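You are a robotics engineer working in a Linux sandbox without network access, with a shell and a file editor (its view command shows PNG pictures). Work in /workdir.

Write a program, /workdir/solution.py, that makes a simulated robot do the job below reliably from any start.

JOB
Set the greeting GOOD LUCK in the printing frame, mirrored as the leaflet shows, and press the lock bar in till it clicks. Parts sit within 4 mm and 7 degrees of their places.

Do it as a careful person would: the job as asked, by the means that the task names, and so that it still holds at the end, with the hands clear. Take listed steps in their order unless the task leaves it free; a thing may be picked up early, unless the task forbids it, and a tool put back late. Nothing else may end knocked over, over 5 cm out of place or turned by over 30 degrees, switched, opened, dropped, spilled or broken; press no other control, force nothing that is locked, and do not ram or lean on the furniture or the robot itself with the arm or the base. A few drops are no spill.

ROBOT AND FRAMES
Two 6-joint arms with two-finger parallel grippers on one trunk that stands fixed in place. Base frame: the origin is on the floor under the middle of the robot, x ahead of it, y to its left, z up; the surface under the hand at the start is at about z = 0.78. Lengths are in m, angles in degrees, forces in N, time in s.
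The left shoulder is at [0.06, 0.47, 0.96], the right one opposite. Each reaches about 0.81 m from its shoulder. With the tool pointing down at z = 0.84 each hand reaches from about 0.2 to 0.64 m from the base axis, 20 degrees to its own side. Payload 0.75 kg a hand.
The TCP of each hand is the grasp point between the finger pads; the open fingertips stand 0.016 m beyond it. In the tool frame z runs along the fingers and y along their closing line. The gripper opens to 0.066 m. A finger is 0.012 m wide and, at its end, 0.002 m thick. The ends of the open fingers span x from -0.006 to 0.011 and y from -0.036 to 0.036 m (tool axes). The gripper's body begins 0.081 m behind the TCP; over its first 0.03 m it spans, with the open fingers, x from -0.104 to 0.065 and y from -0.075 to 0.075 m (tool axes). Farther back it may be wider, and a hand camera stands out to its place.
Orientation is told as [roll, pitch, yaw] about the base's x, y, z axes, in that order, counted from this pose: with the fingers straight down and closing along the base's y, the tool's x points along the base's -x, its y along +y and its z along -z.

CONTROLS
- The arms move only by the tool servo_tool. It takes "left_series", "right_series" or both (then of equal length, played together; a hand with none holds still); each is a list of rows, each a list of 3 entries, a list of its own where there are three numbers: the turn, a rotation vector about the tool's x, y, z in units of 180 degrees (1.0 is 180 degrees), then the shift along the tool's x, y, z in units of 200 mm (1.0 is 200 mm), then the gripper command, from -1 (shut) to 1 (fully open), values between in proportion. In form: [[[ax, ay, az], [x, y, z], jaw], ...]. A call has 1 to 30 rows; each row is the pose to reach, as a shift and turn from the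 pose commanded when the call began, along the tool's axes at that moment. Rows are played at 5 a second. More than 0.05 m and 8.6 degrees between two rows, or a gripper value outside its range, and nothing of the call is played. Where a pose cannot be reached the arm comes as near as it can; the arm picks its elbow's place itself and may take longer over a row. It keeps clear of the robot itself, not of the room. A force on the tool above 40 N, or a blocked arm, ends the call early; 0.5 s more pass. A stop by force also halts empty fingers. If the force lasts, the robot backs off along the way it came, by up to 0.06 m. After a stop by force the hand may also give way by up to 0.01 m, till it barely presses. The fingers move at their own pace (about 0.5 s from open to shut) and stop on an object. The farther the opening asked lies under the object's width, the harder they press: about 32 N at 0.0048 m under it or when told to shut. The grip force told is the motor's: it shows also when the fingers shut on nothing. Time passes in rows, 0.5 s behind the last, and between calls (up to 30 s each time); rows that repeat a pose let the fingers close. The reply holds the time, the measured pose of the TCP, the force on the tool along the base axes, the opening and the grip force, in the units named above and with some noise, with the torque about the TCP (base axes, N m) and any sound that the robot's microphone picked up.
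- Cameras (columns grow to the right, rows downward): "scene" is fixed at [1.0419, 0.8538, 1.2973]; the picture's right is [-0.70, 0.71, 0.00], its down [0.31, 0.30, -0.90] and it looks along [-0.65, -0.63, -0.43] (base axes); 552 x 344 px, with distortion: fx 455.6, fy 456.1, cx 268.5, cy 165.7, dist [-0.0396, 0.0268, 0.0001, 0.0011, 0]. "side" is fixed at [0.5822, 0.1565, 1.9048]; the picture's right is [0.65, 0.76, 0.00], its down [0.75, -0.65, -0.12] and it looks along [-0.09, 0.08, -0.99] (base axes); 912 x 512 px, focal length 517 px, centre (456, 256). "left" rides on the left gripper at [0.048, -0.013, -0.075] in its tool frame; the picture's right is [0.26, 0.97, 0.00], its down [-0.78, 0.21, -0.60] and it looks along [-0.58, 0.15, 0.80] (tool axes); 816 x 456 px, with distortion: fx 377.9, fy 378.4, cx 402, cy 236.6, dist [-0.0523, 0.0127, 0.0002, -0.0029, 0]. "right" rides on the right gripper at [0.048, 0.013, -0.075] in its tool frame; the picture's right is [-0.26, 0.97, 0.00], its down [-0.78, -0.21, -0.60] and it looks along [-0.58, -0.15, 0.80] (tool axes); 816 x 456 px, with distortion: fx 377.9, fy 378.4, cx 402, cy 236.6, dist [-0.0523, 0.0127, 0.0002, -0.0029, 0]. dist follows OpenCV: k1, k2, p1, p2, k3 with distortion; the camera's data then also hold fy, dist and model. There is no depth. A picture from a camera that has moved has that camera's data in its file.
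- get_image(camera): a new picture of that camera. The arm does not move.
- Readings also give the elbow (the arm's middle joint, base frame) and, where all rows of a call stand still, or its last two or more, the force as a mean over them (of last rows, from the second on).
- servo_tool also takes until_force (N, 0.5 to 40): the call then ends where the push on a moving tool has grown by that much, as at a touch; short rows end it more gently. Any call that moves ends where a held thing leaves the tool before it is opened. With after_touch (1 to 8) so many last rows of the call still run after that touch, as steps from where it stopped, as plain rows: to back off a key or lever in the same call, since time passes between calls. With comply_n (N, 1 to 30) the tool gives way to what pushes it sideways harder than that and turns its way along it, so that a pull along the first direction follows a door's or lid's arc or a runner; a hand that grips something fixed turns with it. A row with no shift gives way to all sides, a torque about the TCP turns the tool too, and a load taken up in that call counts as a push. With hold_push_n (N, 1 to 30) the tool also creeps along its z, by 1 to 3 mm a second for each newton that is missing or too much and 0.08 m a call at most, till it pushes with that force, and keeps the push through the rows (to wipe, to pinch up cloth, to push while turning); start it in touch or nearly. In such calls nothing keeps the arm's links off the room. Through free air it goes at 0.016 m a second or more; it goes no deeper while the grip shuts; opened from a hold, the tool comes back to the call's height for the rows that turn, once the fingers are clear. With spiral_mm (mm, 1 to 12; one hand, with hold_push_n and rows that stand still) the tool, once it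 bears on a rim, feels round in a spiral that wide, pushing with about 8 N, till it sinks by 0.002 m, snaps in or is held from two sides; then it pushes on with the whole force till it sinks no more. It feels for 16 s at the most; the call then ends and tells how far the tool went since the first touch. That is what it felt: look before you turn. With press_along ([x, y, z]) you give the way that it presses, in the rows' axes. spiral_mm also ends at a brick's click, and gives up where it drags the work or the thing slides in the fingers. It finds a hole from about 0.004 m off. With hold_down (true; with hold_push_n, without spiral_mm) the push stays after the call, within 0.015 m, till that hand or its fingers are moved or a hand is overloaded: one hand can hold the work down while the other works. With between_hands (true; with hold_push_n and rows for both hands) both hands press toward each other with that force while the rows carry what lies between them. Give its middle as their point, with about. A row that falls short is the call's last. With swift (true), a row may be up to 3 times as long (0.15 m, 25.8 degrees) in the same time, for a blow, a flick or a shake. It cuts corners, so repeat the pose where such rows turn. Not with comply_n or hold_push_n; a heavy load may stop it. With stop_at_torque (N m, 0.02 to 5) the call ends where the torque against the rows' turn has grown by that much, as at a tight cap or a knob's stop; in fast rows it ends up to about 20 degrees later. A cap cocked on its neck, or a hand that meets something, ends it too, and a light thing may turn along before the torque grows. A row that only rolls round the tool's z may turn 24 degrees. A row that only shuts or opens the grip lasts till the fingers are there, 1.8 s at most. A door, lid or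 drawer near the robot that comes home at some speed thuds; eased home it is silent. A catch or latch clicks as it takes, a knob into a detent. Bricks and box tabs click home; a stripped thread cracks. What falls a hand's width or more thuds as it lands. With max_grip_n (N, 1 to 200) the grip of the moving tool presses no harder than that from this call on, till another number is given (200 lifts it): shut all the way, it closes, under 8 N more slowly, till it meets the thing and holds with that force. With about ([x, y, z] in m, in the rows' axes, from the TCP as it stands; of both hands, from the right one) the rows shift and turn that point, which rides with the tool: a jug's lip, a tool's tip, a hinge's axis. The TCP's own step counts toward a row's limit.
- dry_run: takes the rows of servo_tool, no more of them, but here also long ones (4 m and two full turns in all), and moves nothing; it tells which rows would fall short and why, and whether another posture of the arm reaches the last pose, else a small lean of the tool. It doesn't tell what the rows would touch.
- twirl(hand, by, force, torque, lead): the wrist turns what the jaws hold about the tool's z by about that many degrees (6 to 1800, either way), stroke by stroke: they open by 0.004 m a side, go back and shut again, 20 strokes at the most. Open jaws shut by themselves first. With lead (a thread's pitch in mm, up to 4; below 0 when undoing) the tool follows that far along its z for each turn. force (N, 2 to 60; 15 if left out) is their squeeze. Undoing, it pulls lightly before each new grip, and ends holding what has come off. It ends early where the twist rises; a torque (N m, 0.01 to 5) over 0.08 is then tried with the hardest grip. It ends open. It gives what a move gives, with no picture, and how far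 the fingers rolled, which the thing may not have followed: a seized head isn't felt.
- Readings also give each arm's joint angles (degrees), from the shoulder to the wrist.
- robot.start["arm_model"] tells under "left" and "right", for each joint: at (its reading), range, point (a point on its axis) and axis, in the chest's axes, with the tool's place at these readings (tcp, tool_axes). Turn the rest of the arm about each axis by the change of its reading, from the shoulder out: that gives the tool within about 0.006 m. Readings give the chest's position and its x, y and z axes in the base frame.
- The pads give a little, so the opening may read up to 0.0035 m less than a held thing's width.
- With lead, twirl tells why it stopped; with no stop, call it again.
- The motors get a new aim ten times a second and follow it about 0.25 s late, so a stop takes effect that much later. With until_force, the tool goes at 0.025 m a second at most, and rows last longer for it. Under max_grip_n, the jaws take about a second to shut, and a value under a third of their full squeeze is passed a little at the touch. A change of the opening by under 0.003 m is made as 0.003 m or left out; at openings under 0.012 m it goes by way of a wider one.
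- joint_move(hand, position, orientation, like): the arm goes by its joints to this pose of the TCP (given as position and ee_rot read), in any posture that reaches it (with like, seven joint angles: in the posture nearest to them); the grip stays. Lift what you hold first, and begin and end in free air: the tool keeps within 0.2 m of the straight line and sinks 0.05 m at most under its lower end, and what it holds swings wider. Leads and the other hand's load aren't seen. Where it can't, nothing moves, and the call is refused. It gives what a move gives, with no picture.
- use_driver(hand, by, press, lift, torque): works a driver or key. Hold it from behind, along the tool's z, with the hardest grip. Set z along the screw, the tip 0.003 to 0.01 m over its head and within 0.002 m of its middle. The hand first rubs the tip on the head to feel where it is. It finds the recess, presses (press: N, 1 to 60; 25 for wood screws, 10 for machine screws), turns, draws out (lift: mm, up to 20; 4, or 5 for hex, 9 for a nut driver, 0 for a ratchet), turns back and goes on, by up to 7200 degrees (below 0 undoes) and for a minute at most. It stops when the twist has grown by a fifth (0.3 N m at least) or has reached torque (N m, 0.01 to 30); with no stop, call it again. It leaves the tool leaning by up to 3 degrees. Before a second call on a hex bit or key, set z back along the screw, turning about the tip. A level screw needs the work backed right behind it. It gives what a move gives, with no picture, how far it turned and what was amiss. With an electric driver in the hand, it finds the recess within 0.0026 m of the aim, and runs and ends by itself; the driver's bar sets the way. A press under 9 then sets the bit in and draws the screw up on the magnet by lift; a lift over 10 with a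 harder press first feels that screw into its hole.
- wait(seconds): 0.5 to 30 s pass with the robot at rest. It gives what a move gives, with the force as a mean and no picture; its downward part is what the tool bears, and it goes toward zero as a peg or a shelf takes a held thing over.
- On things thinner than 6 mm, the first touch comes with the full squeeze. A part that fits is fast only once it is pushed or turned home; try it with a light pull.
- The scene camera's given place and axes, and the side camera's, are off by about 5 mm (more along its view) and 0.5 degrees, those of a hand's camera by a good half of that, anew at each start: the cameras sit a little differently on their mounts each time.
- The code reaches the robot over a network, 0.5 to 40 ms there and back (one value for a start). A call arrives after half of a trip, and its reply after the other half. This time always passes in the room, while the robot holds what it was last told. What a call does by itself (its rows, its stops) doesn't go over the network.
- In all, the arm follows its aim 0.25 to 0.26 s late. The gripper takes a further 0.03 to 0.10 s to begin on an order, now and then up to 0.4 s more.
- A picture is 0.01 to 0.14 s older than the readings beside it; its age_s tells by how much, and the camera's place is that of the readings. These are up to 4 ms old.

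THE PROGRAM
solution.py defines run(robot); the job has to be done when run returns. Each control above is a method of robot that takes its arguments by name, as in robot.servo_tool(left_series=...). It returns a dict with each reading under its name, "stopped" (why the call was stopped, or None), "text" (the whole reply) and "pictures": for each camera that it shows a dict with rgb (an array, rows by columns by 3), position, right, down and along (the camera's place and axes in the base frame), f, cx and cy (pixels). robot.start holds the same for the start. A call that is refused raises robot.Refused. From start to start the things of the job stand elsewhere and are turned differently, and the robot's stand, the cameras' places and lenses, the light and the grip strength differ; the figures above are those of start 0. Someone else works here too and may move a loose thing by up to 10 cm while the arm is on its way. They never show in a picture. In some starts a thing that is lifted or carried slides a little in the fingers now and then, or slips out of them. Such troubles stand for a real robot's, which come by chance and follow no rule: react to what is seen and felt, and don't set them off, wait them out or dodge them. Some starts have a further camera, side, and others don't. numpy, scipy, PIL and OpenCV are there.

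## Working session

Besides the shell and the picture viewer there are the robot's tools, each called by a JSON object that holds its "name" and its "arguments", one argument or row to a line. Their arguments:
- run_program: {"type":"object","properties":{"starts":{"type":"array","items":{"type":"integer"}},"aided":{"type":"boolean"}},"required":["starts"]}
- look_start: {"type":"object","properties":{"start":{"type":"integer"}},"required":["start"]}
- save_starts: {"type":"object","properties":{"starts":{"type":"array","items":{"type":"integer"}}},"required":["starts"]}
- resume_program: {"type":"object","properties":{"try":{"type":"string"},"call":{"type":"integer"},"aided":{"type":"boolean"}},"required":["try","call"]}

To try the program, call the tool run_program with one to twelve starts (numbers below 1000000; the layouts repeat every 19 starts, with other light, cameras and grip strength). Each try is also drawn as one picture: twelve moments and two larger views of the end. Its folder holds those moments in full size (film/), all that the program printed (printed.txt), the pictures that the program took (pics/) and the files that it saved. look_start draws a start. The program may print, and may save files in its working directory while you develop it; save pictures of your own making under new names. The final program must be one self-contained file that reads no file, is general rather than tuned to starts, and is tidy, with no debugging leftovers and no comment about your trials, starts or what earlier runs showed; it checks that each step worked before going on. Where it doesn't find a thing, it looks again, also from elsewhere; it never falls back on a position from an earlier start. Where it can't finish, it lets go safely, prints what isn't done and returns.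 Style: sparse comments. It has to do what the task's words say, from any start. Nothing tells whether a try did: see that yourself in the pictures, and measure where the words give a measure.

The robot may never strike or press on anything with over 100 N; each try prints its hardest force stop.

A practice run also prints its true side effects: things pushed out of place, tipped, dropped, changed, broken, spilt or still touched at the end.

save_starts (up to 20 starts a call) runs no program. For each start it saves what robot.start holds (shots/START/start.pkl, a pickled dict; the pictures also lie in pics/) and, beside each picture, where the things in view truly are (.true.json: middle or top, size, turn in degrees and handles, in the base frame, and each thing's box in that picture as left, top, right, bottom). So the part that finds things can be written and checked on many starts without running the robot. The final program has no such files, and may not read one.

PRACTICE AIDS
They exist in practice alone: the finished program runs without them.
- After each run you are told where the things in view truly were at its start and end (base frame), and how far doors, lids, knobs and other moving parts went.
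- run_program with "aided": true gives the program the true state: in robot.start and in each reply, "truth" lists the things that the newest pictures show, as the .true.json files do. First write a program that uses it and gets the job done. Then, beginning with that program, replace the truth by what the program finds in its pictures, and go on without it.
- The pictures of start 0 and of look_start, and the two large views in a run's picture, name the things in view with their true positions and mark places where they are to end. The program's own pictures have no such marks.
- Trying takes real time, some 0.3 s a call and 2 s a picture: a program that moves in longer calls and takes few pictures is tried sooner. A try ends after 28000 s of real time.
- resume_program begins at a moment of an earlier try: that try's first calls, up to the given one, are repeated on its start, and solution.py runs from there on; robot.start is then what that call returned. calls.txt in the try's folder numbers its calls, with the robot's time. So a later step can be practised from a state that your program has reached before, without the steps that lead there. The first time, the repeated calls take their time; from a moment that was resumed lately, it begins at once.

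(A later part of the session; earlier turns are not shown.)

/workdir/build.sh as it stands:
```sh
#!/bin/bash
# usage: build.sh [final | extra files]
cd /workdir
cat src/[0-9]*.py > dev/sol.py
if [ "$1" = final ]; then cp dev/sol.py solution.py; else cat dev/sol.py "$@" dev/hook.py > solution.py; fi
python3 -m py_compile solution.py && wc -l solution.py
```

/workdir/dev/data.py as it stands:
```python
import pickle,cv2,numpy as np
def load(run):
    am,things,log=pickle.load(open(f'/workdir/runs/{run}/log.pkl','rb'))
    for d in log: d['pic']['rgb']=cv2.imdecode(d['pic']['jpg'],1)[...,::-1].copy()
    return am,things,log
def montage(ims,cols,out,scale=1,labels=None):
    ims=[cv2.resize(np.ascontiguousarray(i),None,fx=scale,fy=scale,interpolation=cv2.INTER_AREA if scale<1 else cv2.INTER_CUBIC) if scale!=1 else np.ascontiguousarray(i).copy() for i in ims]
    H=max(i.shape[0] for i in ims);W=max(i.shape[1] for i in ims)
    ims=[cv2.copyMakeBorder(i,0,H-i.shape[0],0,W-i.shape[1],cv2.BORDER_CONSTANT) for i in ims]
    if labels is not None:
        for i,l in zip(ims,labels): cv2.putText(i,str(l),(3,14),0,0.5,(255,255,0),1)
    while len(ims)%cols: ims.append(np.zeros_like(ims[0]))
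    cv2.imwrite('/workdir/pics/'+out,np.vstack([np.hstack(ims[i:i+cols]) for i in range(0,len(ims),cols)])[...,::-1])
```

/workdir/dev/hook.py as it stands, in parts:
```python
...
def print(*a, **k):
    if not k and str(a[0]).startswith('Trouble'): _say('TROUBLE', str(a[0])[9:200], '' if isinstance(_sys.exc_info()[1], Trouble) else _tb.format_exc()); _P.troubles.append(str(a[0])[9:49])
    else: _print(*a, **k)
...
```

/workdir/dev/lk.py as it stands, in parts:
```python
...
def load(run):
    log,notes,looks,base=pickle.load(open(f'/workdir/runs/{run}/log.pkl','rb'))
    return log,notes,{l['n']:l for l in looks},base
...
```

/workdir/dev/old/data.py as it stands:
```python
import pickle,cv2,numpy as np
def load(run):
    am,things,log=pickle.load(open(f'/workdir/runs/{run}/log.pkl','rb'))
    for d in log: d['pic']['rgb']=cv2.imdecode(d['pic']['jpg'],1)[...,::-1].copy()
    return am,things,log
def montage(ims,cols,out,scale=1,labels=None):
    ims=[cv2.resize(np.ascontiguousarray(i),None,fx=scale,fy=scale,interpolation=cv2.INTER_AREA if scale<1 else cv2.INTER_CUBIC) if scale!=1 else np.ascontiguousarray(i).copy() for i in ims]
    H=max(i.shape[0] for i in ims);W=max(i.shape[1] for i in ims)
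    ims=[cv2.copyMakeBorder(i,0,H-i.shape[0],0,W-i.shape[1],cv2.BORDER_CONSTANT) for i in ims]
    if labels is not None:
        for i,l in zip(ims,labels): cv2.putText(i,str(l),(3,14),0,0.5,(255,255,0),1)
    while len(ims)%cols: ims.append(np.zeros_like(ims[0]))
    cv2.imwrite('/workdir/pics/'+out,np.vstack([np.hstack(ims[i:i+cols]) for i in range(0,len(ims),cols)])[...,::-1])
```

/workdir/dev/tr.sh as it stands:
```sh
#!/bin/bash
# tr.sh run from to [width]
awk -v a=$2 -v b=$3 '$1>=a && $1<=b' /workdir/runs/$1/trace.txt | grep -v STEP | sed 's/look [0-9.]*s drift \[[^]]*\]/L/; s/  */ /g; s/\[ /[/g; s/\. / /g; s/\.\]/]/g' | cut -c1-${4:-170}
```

```bash
cd /workdir/dev; ./tr.sh 028_start154 93 140 200; echo; ./tr.sh 028_start157 416 456 200; cat hook.py
```

```text
 93 257 stock 3s 5 @585,-125,40 board(444,36,4 T0) frame(454,-45,14 T0) spacer(372,99,17 T0) lock(435,-184,18 T90) K(376,-15,19 T0) D(467,-133,20 T0) T(448,189,20 T0) O(415,146,20 T0) Q(384,190,20 T0)
 94 264 plan 2.0s block right axis 1 lean 38 -> 53 [586 -124.9 793 ] -> [363.3 -133.9 799.7] stage
 96 267 L | block [0 -0.3 -0 0.4 0.8 0.5] s1.00/24
 97 269 line 14 [-0.2 0.2 -0.2 -0.3 0.2 0.2] F [-0 0 2]
 98 271 line 18 [0.7 0.1 1.2 0.2 -0 -0.2] F [0 1 2]
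 99 272 grip 0.0 -> 21.3 F 33
 100 274 line 32 [1.9 0.5 0.5 -0.1 -0.2 0.2] F [0 1 -4]
 102 279 L | held [0.2 0.1 -0.4 -0 0.4 -0.1] s0.83/29
 103 281 line 23 [2 2.8 16.3 1.2 0.3 -0.6] F [-8 -8 25]
 103 281 TROUBLE something stands where the block was to go 
 103 281 RECOVER [[363.3 -133.9 799.7]]
 104 283 line 46 [0.3 -0.2 -1.5 -0.2 -0 -0.1] F [0 0 -4]
 108 292 L | held [-0.2 0 0.2 -0.1 1.3 0.2] s0.93/28
 109 294 line 22 [-0.5 -1.4 0.1 -0.2 0.2 0.2] F [-1 -0 2]
 110 296 line 8 [-0.5 -0.7 0.3 -0.1 0.2 0.3] F [-0 -2 4]
 111 297 grip 30.8 -> 31.2 F 0
 112 298 line 32 [0.5 0 0.4 0.1 -0.4 0.2] F [1 0 -4]
 113 299 grip 66.0 -> 66.0 F 0
 124 323 stock 2s 5 @413,-135,40 board(444,36,4 T0) frame(454,-45,14 T0) spacer(372,99,17 T0) lock(435,-184,18 T90) K(375,-14,19 T0) D(467,-133,20 T0) T(448,189,20 T0) O(415,146,20 T0) Q(384,190,20 T0
 137 363 stock 13s 5 @364,-134,120 board(444,36,4 T0) frame(454,-45,14 T0) spacer(372,99,17 T0) lock(435,-184,18 T90) K(376,-14,20 T0) T(448,189,20 T0) O(415,146,20 T0) Q(384,190,20 T0) O(541,112,20 T
 138 374 plan 5.9s G right axis 2 lean 1 -> 1 [412.3 -134.7 801.7] -> [363.2 -183.9 801.8] stage
 140 382 L | G [-0.3 -0 0 -0 -0 -0.3] s0.91/34

 416 901 grip 66.0 -> 66.0 F 0
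 417 901 L | C [-0.1 -0.2 0 0 0 0.2] s1.00/24
 417 901 plan 0.7s C right axis 0 lean 45 -> 45 [376.6 31.7 801.7] -> [386.5 -148.2 799.5] stage
 421 916 L | C [0 -0.1 0 -0.1 0 -0.2] s0.89/72
 422 917 line 15 [-1.2 0.7 -0.7 -0.1 0 0.5] F [0 -1 3]
 423 919 line 17 [0.7 0.2 1.6 0.2 -0.2 -0 ] F [1 2 3]
 424 920 grip 0.0 -> 20.8 F 33
 425 922 line 32 [1.6 0.3 3 0.1 -0.2 0 ] F [2 2 -3]
 427 928 L | fr [-1.3 0.8 -0.1] | held [-0.1 -0 -0.4 -0 0.3 0.1] s0.89/65
 428 931 line 22 [2.3 2.4 9 1 0.1 -0.5] F [-5 -6 16]
 428 931 TROUBLE something stands where the C was to go 
 428 931 RECOVER [[386.5 -148.2 799.5]]
 429 933 line 49 [-0.5 0.7 -0.5 -0 -0.2 0.2] F [1 0 -4]
 433 943 L | fr [-1 0.5 0.1] | held [0.2 -0 -0.4 0.4 0.6 0.1] s0.89/65
 434 946 line 24 [1.1 -0 0.7 0.2 -0.1 0.1] F [0 1 2]
 435 948 line 9 [-0.2 -0.2 0.3 0 -0.1 -0.1] F [0 1 2]
 436 948 grip 30.3 -> 30.7 F 0
 437 950 line 32 [0.3 1.5 2.1 0.1 -0.2 0.3] F [1 1 -4]
 438 951 grip 66.0 -> 65.8 F 0
 439 951 L | C [0.2 -0 0 0 -0 0.8] s1.00/59
 452 996 stock 19s 5 @387,-148,120 board(447,-48,4 T0) frame(475,-108,14 T0) T(451,105,20 T0) Q(386,105,19 T0) K(516,41,20 T0) P(515,-262,19 T0) G(515,-131,25 T0) O(507,-109,25 T0) O(500,-88,25 T0) D(
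 452 996 plan 0.0s C right axis 1 lean 1 -> 1 [396.4 -220.1 799.6] -> [462 -103.3 804.4] SLOT
 454 1000 L | C [0 0.2 -0.1 0.1 -0.1 -0.6] s1.00/79
 455 1002 line 13 [-0.1 -0.2 -0.6 -0 0.1 0 ] F [0 0 4]
 456 1004 line 17 [0.3 -0.2 -0.1 -0 -0.2 -0.1] F [1 1 3]

# ---- dev hook
import pickle as _pk, traceback as _tb, time as _time, os as _os, sys as _sys
np.set_printoptions(precision=1, suppress=True, linewidth=200)
class _Proxy:
    def __init__(s, robot):
        s._r = robot; s.Refused = robot.Refused; s.start = robot.start; s.log = [('start', {}, s._pack(robot.start))]; s.t = robot.start.get('time_s', 0); s.base = 0; s.troubles = []
    def _pack(s, r):
        r = dict(r)
        if r.get('pictures'):
            r['pictures'] = {k: dict(p, rgb=cv2.imencode('.png', p['rgb'])[1]) for k, p in r['pictures'].items() if k in ('left', 'right')}
        return r
    def __getattr__(s, name):
        f = getattr(s._r, name)
        def call(**kw):
            try: r = f(**kw)
            except s._r.Refused as e:
                s.log.append((name, kw, {'refused': str(e)})); _say('REFUSED', name, e); raise
            s.t = r.get('time_s', s.t)
            for line in r.get('text', '').split('\n'):
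                if any(w in line.lower() for w in ('sound', 'heard', 'click', 'thud', 'stopped', 'short')): _say('TEXT', line[:300])
            s.log.append((name, kw, s._pack(r))); return r
        return call
_P = None; _notes = []; _looks = []; _out = open('trace.txt', 'w')
def _n(): return _P.base + len(_P.log) - 1
def _say(*a): print('%4d %5.0f' % (_n(), _P.t), *a, file=_out, flush=True)
def _mm(step): return np.r_[step[:3] * 1000, np.degrees(step[3:])]
def _wrap(cls, name):
    def deco(f):
        old = getattr(cls, name)
        setattr(cls, name, lambda self, *a, **k: f(old, self, *a, **k))
    return deco
def _world(job): return [(b.name, b.at.copy(), b.stretch.copy()) for b in job.bodies]
def _state(job):
    return dict(n=_n(), arms=[{k: v for k, v in a.__dict__.items() if k not in ('robot', 'reply', 'load')} for a in job.arms], bodies=_world(job),
                active=job.active and job.active.name, other={k: v for k, v in job.__dict__.items() if k not in ('robot', 'arms', 'bodies', 'active') and not k.startswith('_')})
def _restore(job, st):
    for a, d in zip(job.arms, st['arms']): a.__dict__.update(d)
    job.bodies = []
    for name, at, stretch in st['bodies']:
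        b = Body(name, at, FIXED if name == 'board' else SEEN); b.stretch = stretch; b.elastic = False; job.bodies.append(b)
    job.active = next((a for a in job.arms if a.name == st['active']), None); job.__dict__.update(st['other'])
@_wrap(Arm, 'follow')
def _(old, self, path, *a, **k):
    q0, c0, w0 = self.q, self.command, self.way
    old(self, path, *a, **k)
    _notes.append(dict(n=_n(), hand=self.name, q0=q0, path=np.array(path), q=self.q, cmd=self.command, cmd0=c0, way0=w0, way=self.way, a=a, k=k))
@_wrap(Arm, 'line')
def _(old, self, *goals, **k):
    d = length(origin(goals[-1]) - origin(self.hand())); old(self, *goals, **k); e = _mm(step_between(goals[-1], self.hand())); f = np.array(self.reply[self.name + '_force'])
    fr = _JOB and _JOB.find('frame'); tag = ''
    if fr and length(fr.centre - origin(self.hand())) < .08: e = (e.reshape(2, 3) @ axes(fr.at)).ravel(); f = f @ axes(fr.at); tag = 'uv'
    _say('   line %.0f' % (d * 1000), tag, e, 'F', f.round())
_JOB = None
@_wrap(Workshop, '__init__')
def _(old, self, robot):
    global _JOB
    _JOB = self; old(self, robot)
@_wrap(Arm, 'grip')
def _(old, self, o, **k):
    old(self, o, **k); _say('   grip %.1f -> %.1f F %.0f' % (o * 1000, self.opening * 1000, self.reply[self.name + '_finger_force']))
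@_wrap(Workshop, 'photo')
def _(old, self, arm):
    self._view = old(self, arm); return self._view
@_wrap(Workshop, 'look')
def _(old, self, arm, sought=None):
    f0 = self.find('frame') and self.find('frame').at; before = sought and sought.at; held = arm.held; w0 = _world(self); t = _time.process_time(); d0 = arm.drift
    try: return old(self, arm, sought)
    finally:
        v = self._view; fr = self.find('frame')
        _looks.append(dict(n=_n(), hand=arm.name, q=v.q, opening=v.opening, at=v.at, cih=arm.camera_in_hand, before=w0, after=_world(self), model=arm.camera(v.q), drift0=d0, held0=held,
                           load=arm.load and (arm.load.name, arm.load.at.copy(), arm.load.stretch), sought=sought and sought in self.bodies and self.bodies.index(sought)))
        s = ['  look %.1fs drift' % (_time.process_time() - t), _mm(step_between(arm.camera(v.q), v.at))]
        if fr and sought is not fr and length(_mm(step_between(f0, fr.at))) > 1: s += ['| fr', (_mm(step_between(f0, fr.at)).reshape(2, 3) @ axes(fr.at)).ravel()[[0, 1, 5]]]
        if sought: s += ['|', sought.name, _mm(step_between(before, sought.at)), 's%.2f/%d' % support([v], sought, self.bodies + [arm.load] * bool(arm.load))]
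        if arm.load: s += ['| held', _mm(step_between(held, arm.held)), 's%.2f/%d' % support([v], arm.load, self.bodies)]
        b = arm.load or sought
        if b and fr and b is not fr and length(b.centre - fr.centre) < .08:
            k = min((k for k in range(len(SLOTS)) if SLOTS[k][0] == b.name), key=lambda k: length(origin(inverse(fr.at) @ b.at) - SLOTS[k][1]), default=None)
            if k is not None: s += ['| slot', min((_mm(step_between(p, inverse(fr.at) @ b.at)) for p in slot_poses(k)), key=lambda e: abs(e[5]))]
        _say(*s)
@_wrap(Workshop, 'take_stock')
def _(old, self, views, *a):
    t = _time.process_time(); old(self, views, *a)
    _say('stock %.0fs' % (_time.process_time() - t), len(views), '@%.0f,%.0f,%.0f' % (*a[0][:2] * 1000, a[1][0] * 500), ' '.join('%s(%.0f,%.0f,%.0f T%.0f)' % (b.name, *(b.centre * 1000 - [0, 0, 780]), np.degrees(np.arccos(np.clip(b.at[2, 2], -1, 1)))) for b in self.bodies))
@_wrap(Job, 'plan')
def _(old, self, body, *a, **k):
    t = _time.process_time(); r = old(self, body, *a, **k)
    if r: _say('plan %.1fs' % (_time.process_time() - t), body.name, r[0].name, 'axis', np.abs(r[1][:3, 1]).argmax(), 'lean %.0f -> %.0f' % tuple(np.degrees(np.arccos(-(p @ r[1])[2, 2] * .9999)) for p in (body.at, r[3])), body.centre * 1000, '->', origin(r[3]) * 1000, 'SLOT' if r[4] else 'stage')
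    return r
@_wrap(Job, 'step')
def _(old, self):
    _pk.dump(_state(self), open('state_%d.pkl' % _n(), 'wb')); _say('STEP'); return old(self)
@_wrap(Job, 'recover')
def _(old, self):
    _say('RECOVER', np.array(self.unchecked) * 1000); return old(self)
_print = print
def print(*a, **k):
    if not k and str(a[0]).startswith('Trouble'): _say('TROUBLE', str(a[0])[9:200], '' if isinstance(_sys.exc_info()[1], Trouble) else _tb.format_exc()); _P.troubles.append(str(a[0])[9:49])
    else: _print(*a, **k)
@_wrap(Job, 'shift_frame')
def _(old, self, k):
    _say('SHIFT', self.find('frame').centre * 1000); old(self, k); _say('SHIFTED', self.find('frame').centre * 1000, self.frame_goal is not None)
@_wrap(Arm, 'push')
def _(old, self, q, f):
    old(self, q, f); _say('   push %.0f' % length(f), _mm(step_between(self.forward(q), self.forward(self.q))), self.reply[self.name + '_force'])
@_wrap(Workshop, 'survey')
def _(old, self, k):
    if not _RESUME: return old(self, k)
    _restore(self, _RESUME)
_RESUME = None
if globals().get('RESUME'): _RESUME = _pk.load(open('/workdir/runs/%s/state_%d.pkl' % RESUME, 'rb'))
_run = run
def run(robot):
    global _P
    _P = p = _Proxy(robot); t = _time.process_time()
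    if _RESUME:
        p.base = _RESUME['n']; p.start = dict(_pk.load(open('/workdir/shots/0/start.pkl', 'rb')))
    try: _run(p)
    except Exception: print(_tb.format_exc()[-900:]); _say(_tb.format_exc())
    finally:
        print('cpu %.0f calls %d pics %d' % (_time.process_time() - t, len(p.log), sum(c[0] == 'get_image' for c in p.log)), len(p.troubles), list(dict.fromkeys(p.troubles))[:4])
        _pk.dump((p.log, _notes, _looks, p.base), open('log.pkl', 'wb'))
```

```bash
cd /workdir; ls runs/028_start154 | head -30; ls runs/028_start154/film | head -20; cd dev; export OMP_NUM_THREADS=1; cat > t60.py <<'E'
import sys,pickle; from sol import *
np.set_printoptions(precision=3,suppress=True,linewidth=200)
run,n=sys.argv[1],int(sys.argv[2])
log,notes,looks,base=pickle.load(open(f'/workdir/runs/{run}/log.pkl','rb'))
for k in range(n-2,n+2):
    name,kw,r=log[k-base]
    print(k,name,{a:r.get(a) for a in ('right_position','right_ee_rot','right_force','right_torque','right_joint angles','right_elbow','left_position','stopped')})
l=[l for l in looks if l['n']==n-1][0]
for name,at,st in l['after']: print(name,at[:3,3]*1000)
E
python3 t60.py 028_start154 103; python3 t60.py 028_start157 428
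```

```text
calls.txt
film
film.png
log.pkl
pics
printed.txt
solution.py
state_137.pkl
state_153.pkl
state_168.pkl
state_184.pkl
state_203.pkl
state_221.pkl
state_239.pkl
state_256.pkl
state_267.pkl
state_283.pkl
state_303.pkl
state_318.pkl
state_338.pkl
state_354.pkl
state_374.pkl
state_397.pkl
state_413.pkl
state_429.pkl
state_68.pkl
state_82.pkl
trace.txt
00_0s.png
01_31s.png
02_71s.png
03_100s.png
04_146s.png
05_225s.png
06_291s.png
07_418s.png
08_518s.png
09_647s.png
10_891s.png
11_962s.png
101 servo_tool {'right_position': [0.3739, -0.1462, 0.8477], 'right_ee_rot': [-3.4, -53.6, 115.5], 'right_force': [1.5, 0.4, 2.2], 'right_torque': [-0.05, -0.03, 0.06], 'right_joint angles': [25.0, 31.2, 0.0, 105.9, 65.5, 61.9, -132.2], 'right_elbow': [0.247, -0.3831, 1.1859], 'left_position': [0.2033, 0.4046, 1.101], 'stopped': None}
102 get_image {'right_position': None, 'right_ee_rot': None, 'right_force': None, 'right_torque': None, 'right_joint angles': None, 'right_elbow': None, 'left_position': None, 'stopped': None}
103 servo_tool {'right_position': [0.3752, -0.1441, 0.8412], 'right_ee_rot': [-3.8, -55.2, 115.1], 'right_force': [-8.2, -7.9, 24.7], 'right_torque': [-0.19, 0.18, 0.05], 'right_joint angles': [24.8, 32.8, 0.0, 105.9, 68.0, 62.1, -134.4], 'right_elbow': [0.2529, -0.381, 1.18], 'left_position': [0.2033, 0.4046, 1.101], 'stopped': None}
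104 servo_tool {'right_position': [0.375, -0.1444, 0.8857], 'right_ee_rot': [-3.5, -55.1, 115.0], 'right_force': [0.1, 0.1, -4.2], 'right_torque': [0.0, -0.13, -0.15], 'right_joint angles': [24.8, 26.7, 0.0, 105.4, 64.8, 64.7, -127.6], 'right_elbow': [0.231, -0.3909, 1.201], 'left_position': [0.2033, 0.4046, 1.101], 'stopped': None}
board [443.82   35.869 784.449]
frame [453.34  -45.553 793.943]
spacer [372.034  98.771 796.801]
lock [ 435.143 -183.6    798.018]
K [375.424 -14.261 799.569]
D [ 466.787 -133.245  799.579]
T [448.342 189.317 799.692]
O [415.284 146.464 799.901]
Q [384.356 189.788 799.827]
O [541.248 111.964 799.785]
U [472.651 250.275 799.652]
L [499.22  121.116 799.875]
P [ 511.526 -177.67   799.619]
C [565.475 252.475 795.994]
426 servo_tool {'right_position': [0.3805, -0.1628, 0.8341], 'right_ee_rot': [-1.6, 41.7, -65.1], 'right_force': [0.7, 0.9, 1.1], 'right_torque': [-0.05, -0.13, -0.05], 'right_joint angles': [26.4, 30.9, 0.0, 101.8, 50.2, 60.1, 59.6], 'right_elbow': [0.244, -0.379, 1.1872], 'left_position': [0.2053, 0.3987, 1.0977], 'stopped': None}
427 get_image {'right_position': None, 'right_ee_rot': None, 'right_force': None, 'right_torque': None, 'right_joint angles': None, 'right_elbow': None, 'left_position': None, 'stopped': None}
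428 servo_tool {'right_position': [0.3831, -0.16, 0.8209], 'right_ee_rot': [-1.3, 42.5, -65.3], 'right_force': [-5.0, -6.0, 15.5], 'right_torque': [0.11, 0.47, 0.24], 'right_joint angles': [26.3, 33.2, 0.0, 101.4, 52.1, 59.1, 57.5], 'right_elbow': [0.252, -0.375, 1.1791], 'left_position': [0.2053, 0.3987, 1.0978], 'stopped': None}
429 servo_tool {'right_position': [0.3841, -0.1595, 0.8685], 'right_ee_rot': [-1.1, 42.1, -65.4], 'right_force': [1.4, 0.3, -3.7], 'right_torque': [0.05, -0.04, -0.07], 'right_joint angles': [26.4, 27.2, 0.0, 100.4, 48.9, 63.0, 63.9], 'right_elbow': [0.23, -0.3859, 1.2], 'left_position': [0.2053, 0.3987, 1.0979], 'stopped': None}
board [446.551 -48.247 784.478]
frame [ 474.869 -108.157  793.792]
lock [ 350.98  -123.288  797.877]
T [450.739 104.94  799.519]
Q [386.31  104.774 799.483]
K [516.272  40.737 799.549]
P [ 515.035 -262.129  799.43 ]
G [ 514.508 -131.218  804.288]
O [ 507.946 -109.201  804.343]
O [500.551 -86.957 804.317]
D [493.293 -65.7   804.347]
spacer [ 484.274 -104.712  801.665]
L [ 474.949 -145.293  804.289]
U [ 468.1   -123.111  804.395]
```

```bash
cd /workdir/dev; export OMP_NUM_THREADS=1; python3 lk.py 028_start154 102 108; cp pics/m.png pics/m1.png; python3 lk.py 028_start157 427 433; python3 -c "
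from PIL import Image
a=Image.open('pics/m1.png');b=Image.open('pics/m.png');print(a.size,b.size)
c=Image.new('RGB',(max(a.width,b.width),a.height+b.height));c.paste(a,(0,0));c.paste(b,(0,a.height));c.save('pics/m2.png')"
```

```text
cp: cannot stat 'pics/m.png': No such file or directory
Traceback (most recent call last):
  File "<string>", line 3, in <module>
    a=Image.open('pics/m1.png');b=Image.open('pics/m.png');print(a.size,b.size)
FileNotFoundError: [Errno 2] No such file or directory: 'pics/m1.png'
```

View /workdir/dev/pics/m2.png

```text
The path /workdir/dev/pics/m2.png does not exist. Please provide a valid path.
```

```bash
cd /workdir/dev; export OMP_NUM_THREADS=1; python3 lk.py 028_start154 102 108; cp ../pics/m.png ../pics/m1.png; python3 lk.py 028_start157 427 433; cd ..; python3 -c "
from PIL import Image
a=Image.open('pics/m1.png');b=Image.open('pics/m.png');print(a.size,b.size)
c=Image.new('RGB',(max(a.width,b.width),a.height+b.height));c.paste(a,(0,0));c.paste(b,(0,a.height));c.save('pics/m2.png')"
```

```text
(1632, 456) (1632, 456)
```

View /workdir/pics/m2.png

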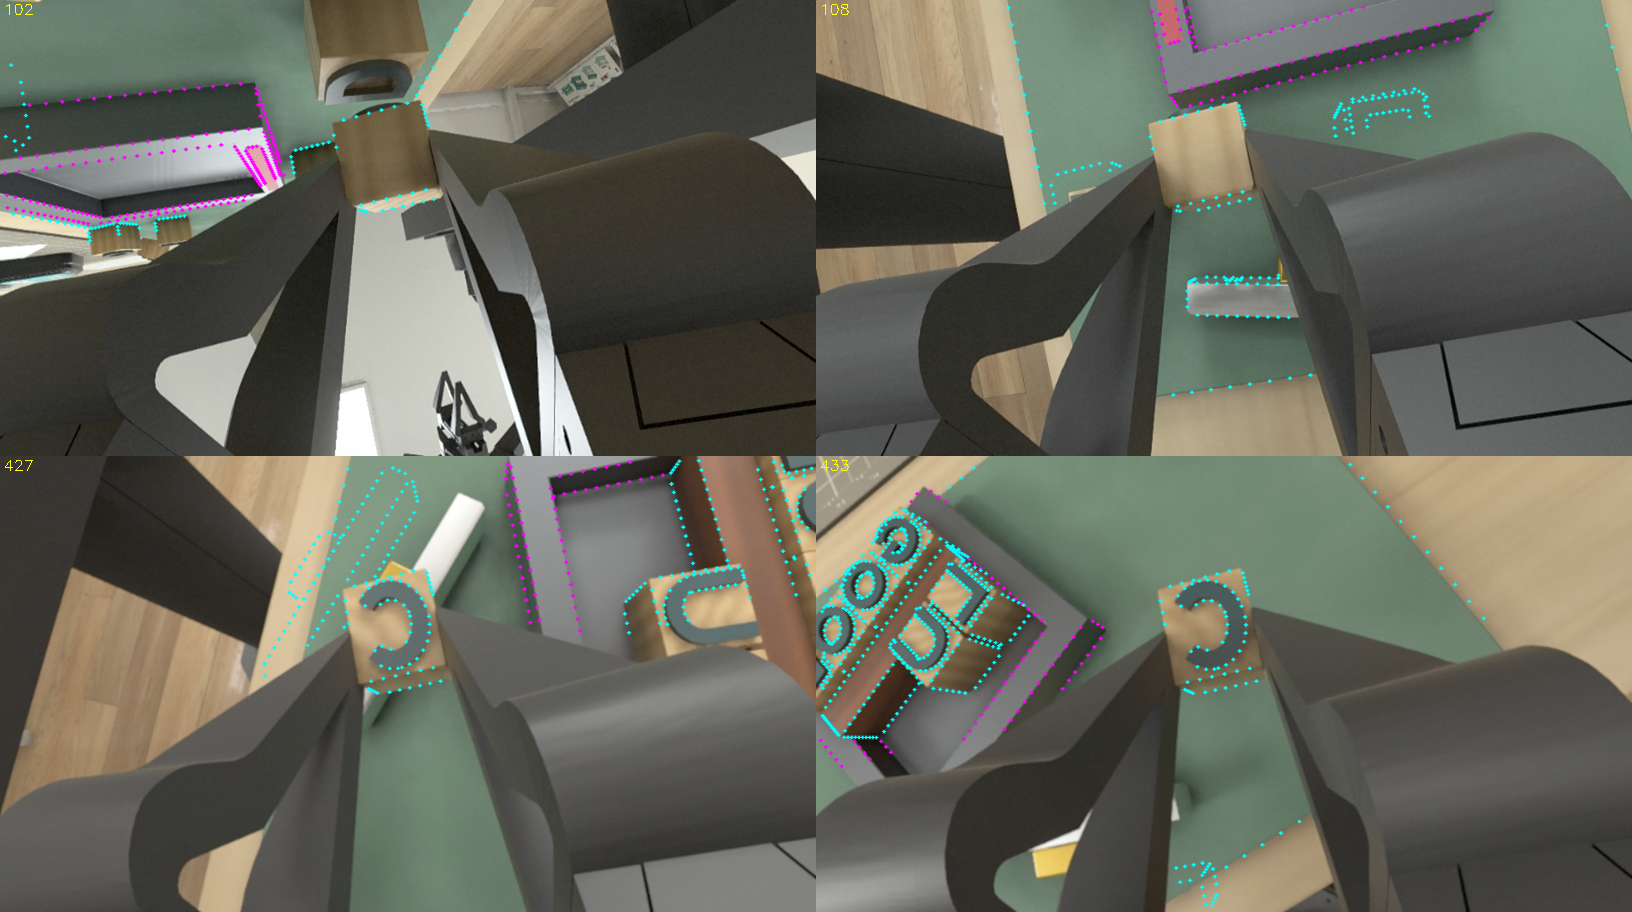

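```bash
cd /workdir; cp -r src dev/src_028; ./build.sh final; cat src/1_geom.py; grep -n "open(\|pickle\|truth\|print(" solution.py
```

```text
2180 solution.py
"""Set GOOD LUCK, mirrored, in the printing frame and lock it.

The hand cameras calibrate the arms on the table's texture and find the things by their edges.
Each part is regrasped on the board till it can go upright into its slot; the lock goes in last.
Lengths are in metres and angles in radians. Poses are 4 x 4 matrices, often stacked.
"""
import copy
import itertools
import time

import cv2
import numpy as np
from numpy.lib.stride_tricks import sliding_window_view
from scipy.linalg import block_diag
from scipy.spatial.transform import Rotation

MM = 1e-3
DEG = np.pi / 180
X, Y, Z = AXES = np.eye(3)
DOWN = np.diag([-1.0, 1.0, -1.0])
TABLE_HEIGHT, TABLE_EDGE = 0.78, 0.18


class Trouble(Exception):
    """A step did not work; the job goes on after a new look at the place."""

    def __init__(self, message, place=None):
        super().__init__(message)
        self.place = place


# ---------------------------------------------------------------- geometry

def turn(vector):
    vector = np.asarray(vector, float)
    return Rotation.from_rotvec(vector.reshape(-1, 3)).as_matrix().reshape(vector.shape + (3,))


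def about(axis, angle):
    return turn(np.multiply.outer(angle, axis))


def rotvec(matrix):
    return Rotation.from_matrix(matrix.reshape(-1, 3, 3)).as_rotvec().reshape(matrix.shape[:-1])


def transposed(matrix):
    return np.swapaxes(matrix, -1, -2)


def dot(a, b):
    return np.einsum('...i,...i', a, b)


def cross(a, b):
    return a[..., [1, 2, 0]] * b[..., [2, 0, 1]] - a[..., [2, 0, 1]] * b[..., [1, 2, 0]]


def length(vector):
    return np.sqrt(dot(vector, vector))


def unit(vector):
    return vector / np.maximum(length(vector), 1e-12)[..., None]


def grid(*ranges):
    return np.stack(np.meshgrid(*ranges, indexing='ij'), -1).reshape(-1, len(ranges))


def pose(rotation=AXES, place=(0, 0, 0)):
    rotation, place = np.asarray(rotation, float), np.asarray(place, float)
    result = np.zeros(np.broadcast_shapes(rotation.shape[:-2], place.shape[:-1]) + (4, 4))
    result[..., :3, :3], result[..., :3, 3], result[..., 3, 3] = rotation, place, 1
    return result


def origin(at):
    return at[..., :3, 3]


def axes(at):
    return at[..., :3, :3]


def heading(at):
    return np.arctan2(at[1, 0], at[0, 0])


def inverse(at):
    back = transposed(axes(at))
    return pose(back, -dot(back, origin(at)[..., None, :]))


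def apply(at, points):
    return points @ transposed(axes(at)) + origin(at)[..., None, :]


def shifted(at, shift):
    return pose(axes(at), origin(at) + shift)


def nudged(at, step):
    """Shift by step[:3] and turn in place by step[3:], along the base axes."""
    return pose(turn(step[..., 3:6]) @ axes(at), origin(at) + step[..., :3])


def step_between(start, end):
    return np.concatenate([origin(end) - origin(start),
                           rotvec(axes(end) @ transposed(axes(start)))], -1)


def box_distance(points, at, half):
    """The points' coordinates come first, as in (3, n)."""
    local = np.abs(np.float32(axes(at).T) @ points - np.float32(origin(at) @ axes(at))[:, None])
    local -= np.float32(half)[:, None]
    return np.sqrt((np.maximum(local, 0) ** 2).sum(0)) + np.minimum(local.max(0), 0)


def clearance(points, radii, boxes, far=0.022):
    """The smallest gap between each set of balls and the boxes, up to far."""
    gap, radii = np.full(len(points), far), np.broadcast_to(radii, points.shape[1])
    for first in range(0, len(radii), 50):
        part, sizes = np.ascontiguousarray(points[:, first:first + 50].T, np.float32), radii[first:first + 50, None]
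        low, high = part.min(1) - sizes.max(), part.max(1) + sizes.max()
        for at, half in boxes:
            centre, reach = at[:3, 3:], np.abs(axes(at)) @ half[:, None] + gap
            near = np.flatnonzero(((low < centre + reach) & (high > centre - reach)).all(0))
            if len(near):
                distance = box_distance(part[..., near].reshape(3, -1), at, half).reshape(-1, len(near))
                gap[near] = np.minimum(gap[near], (distance - sizes).min(0))
    return gap
2155:                print(f'Trouble: {error}')
2172:                print(f'Trouble: {error}')
2174:        print(f"Not set in the frame: {', '.join(left)}." if left else 'GOOD LUCK is set and the lock has clicked.')
```

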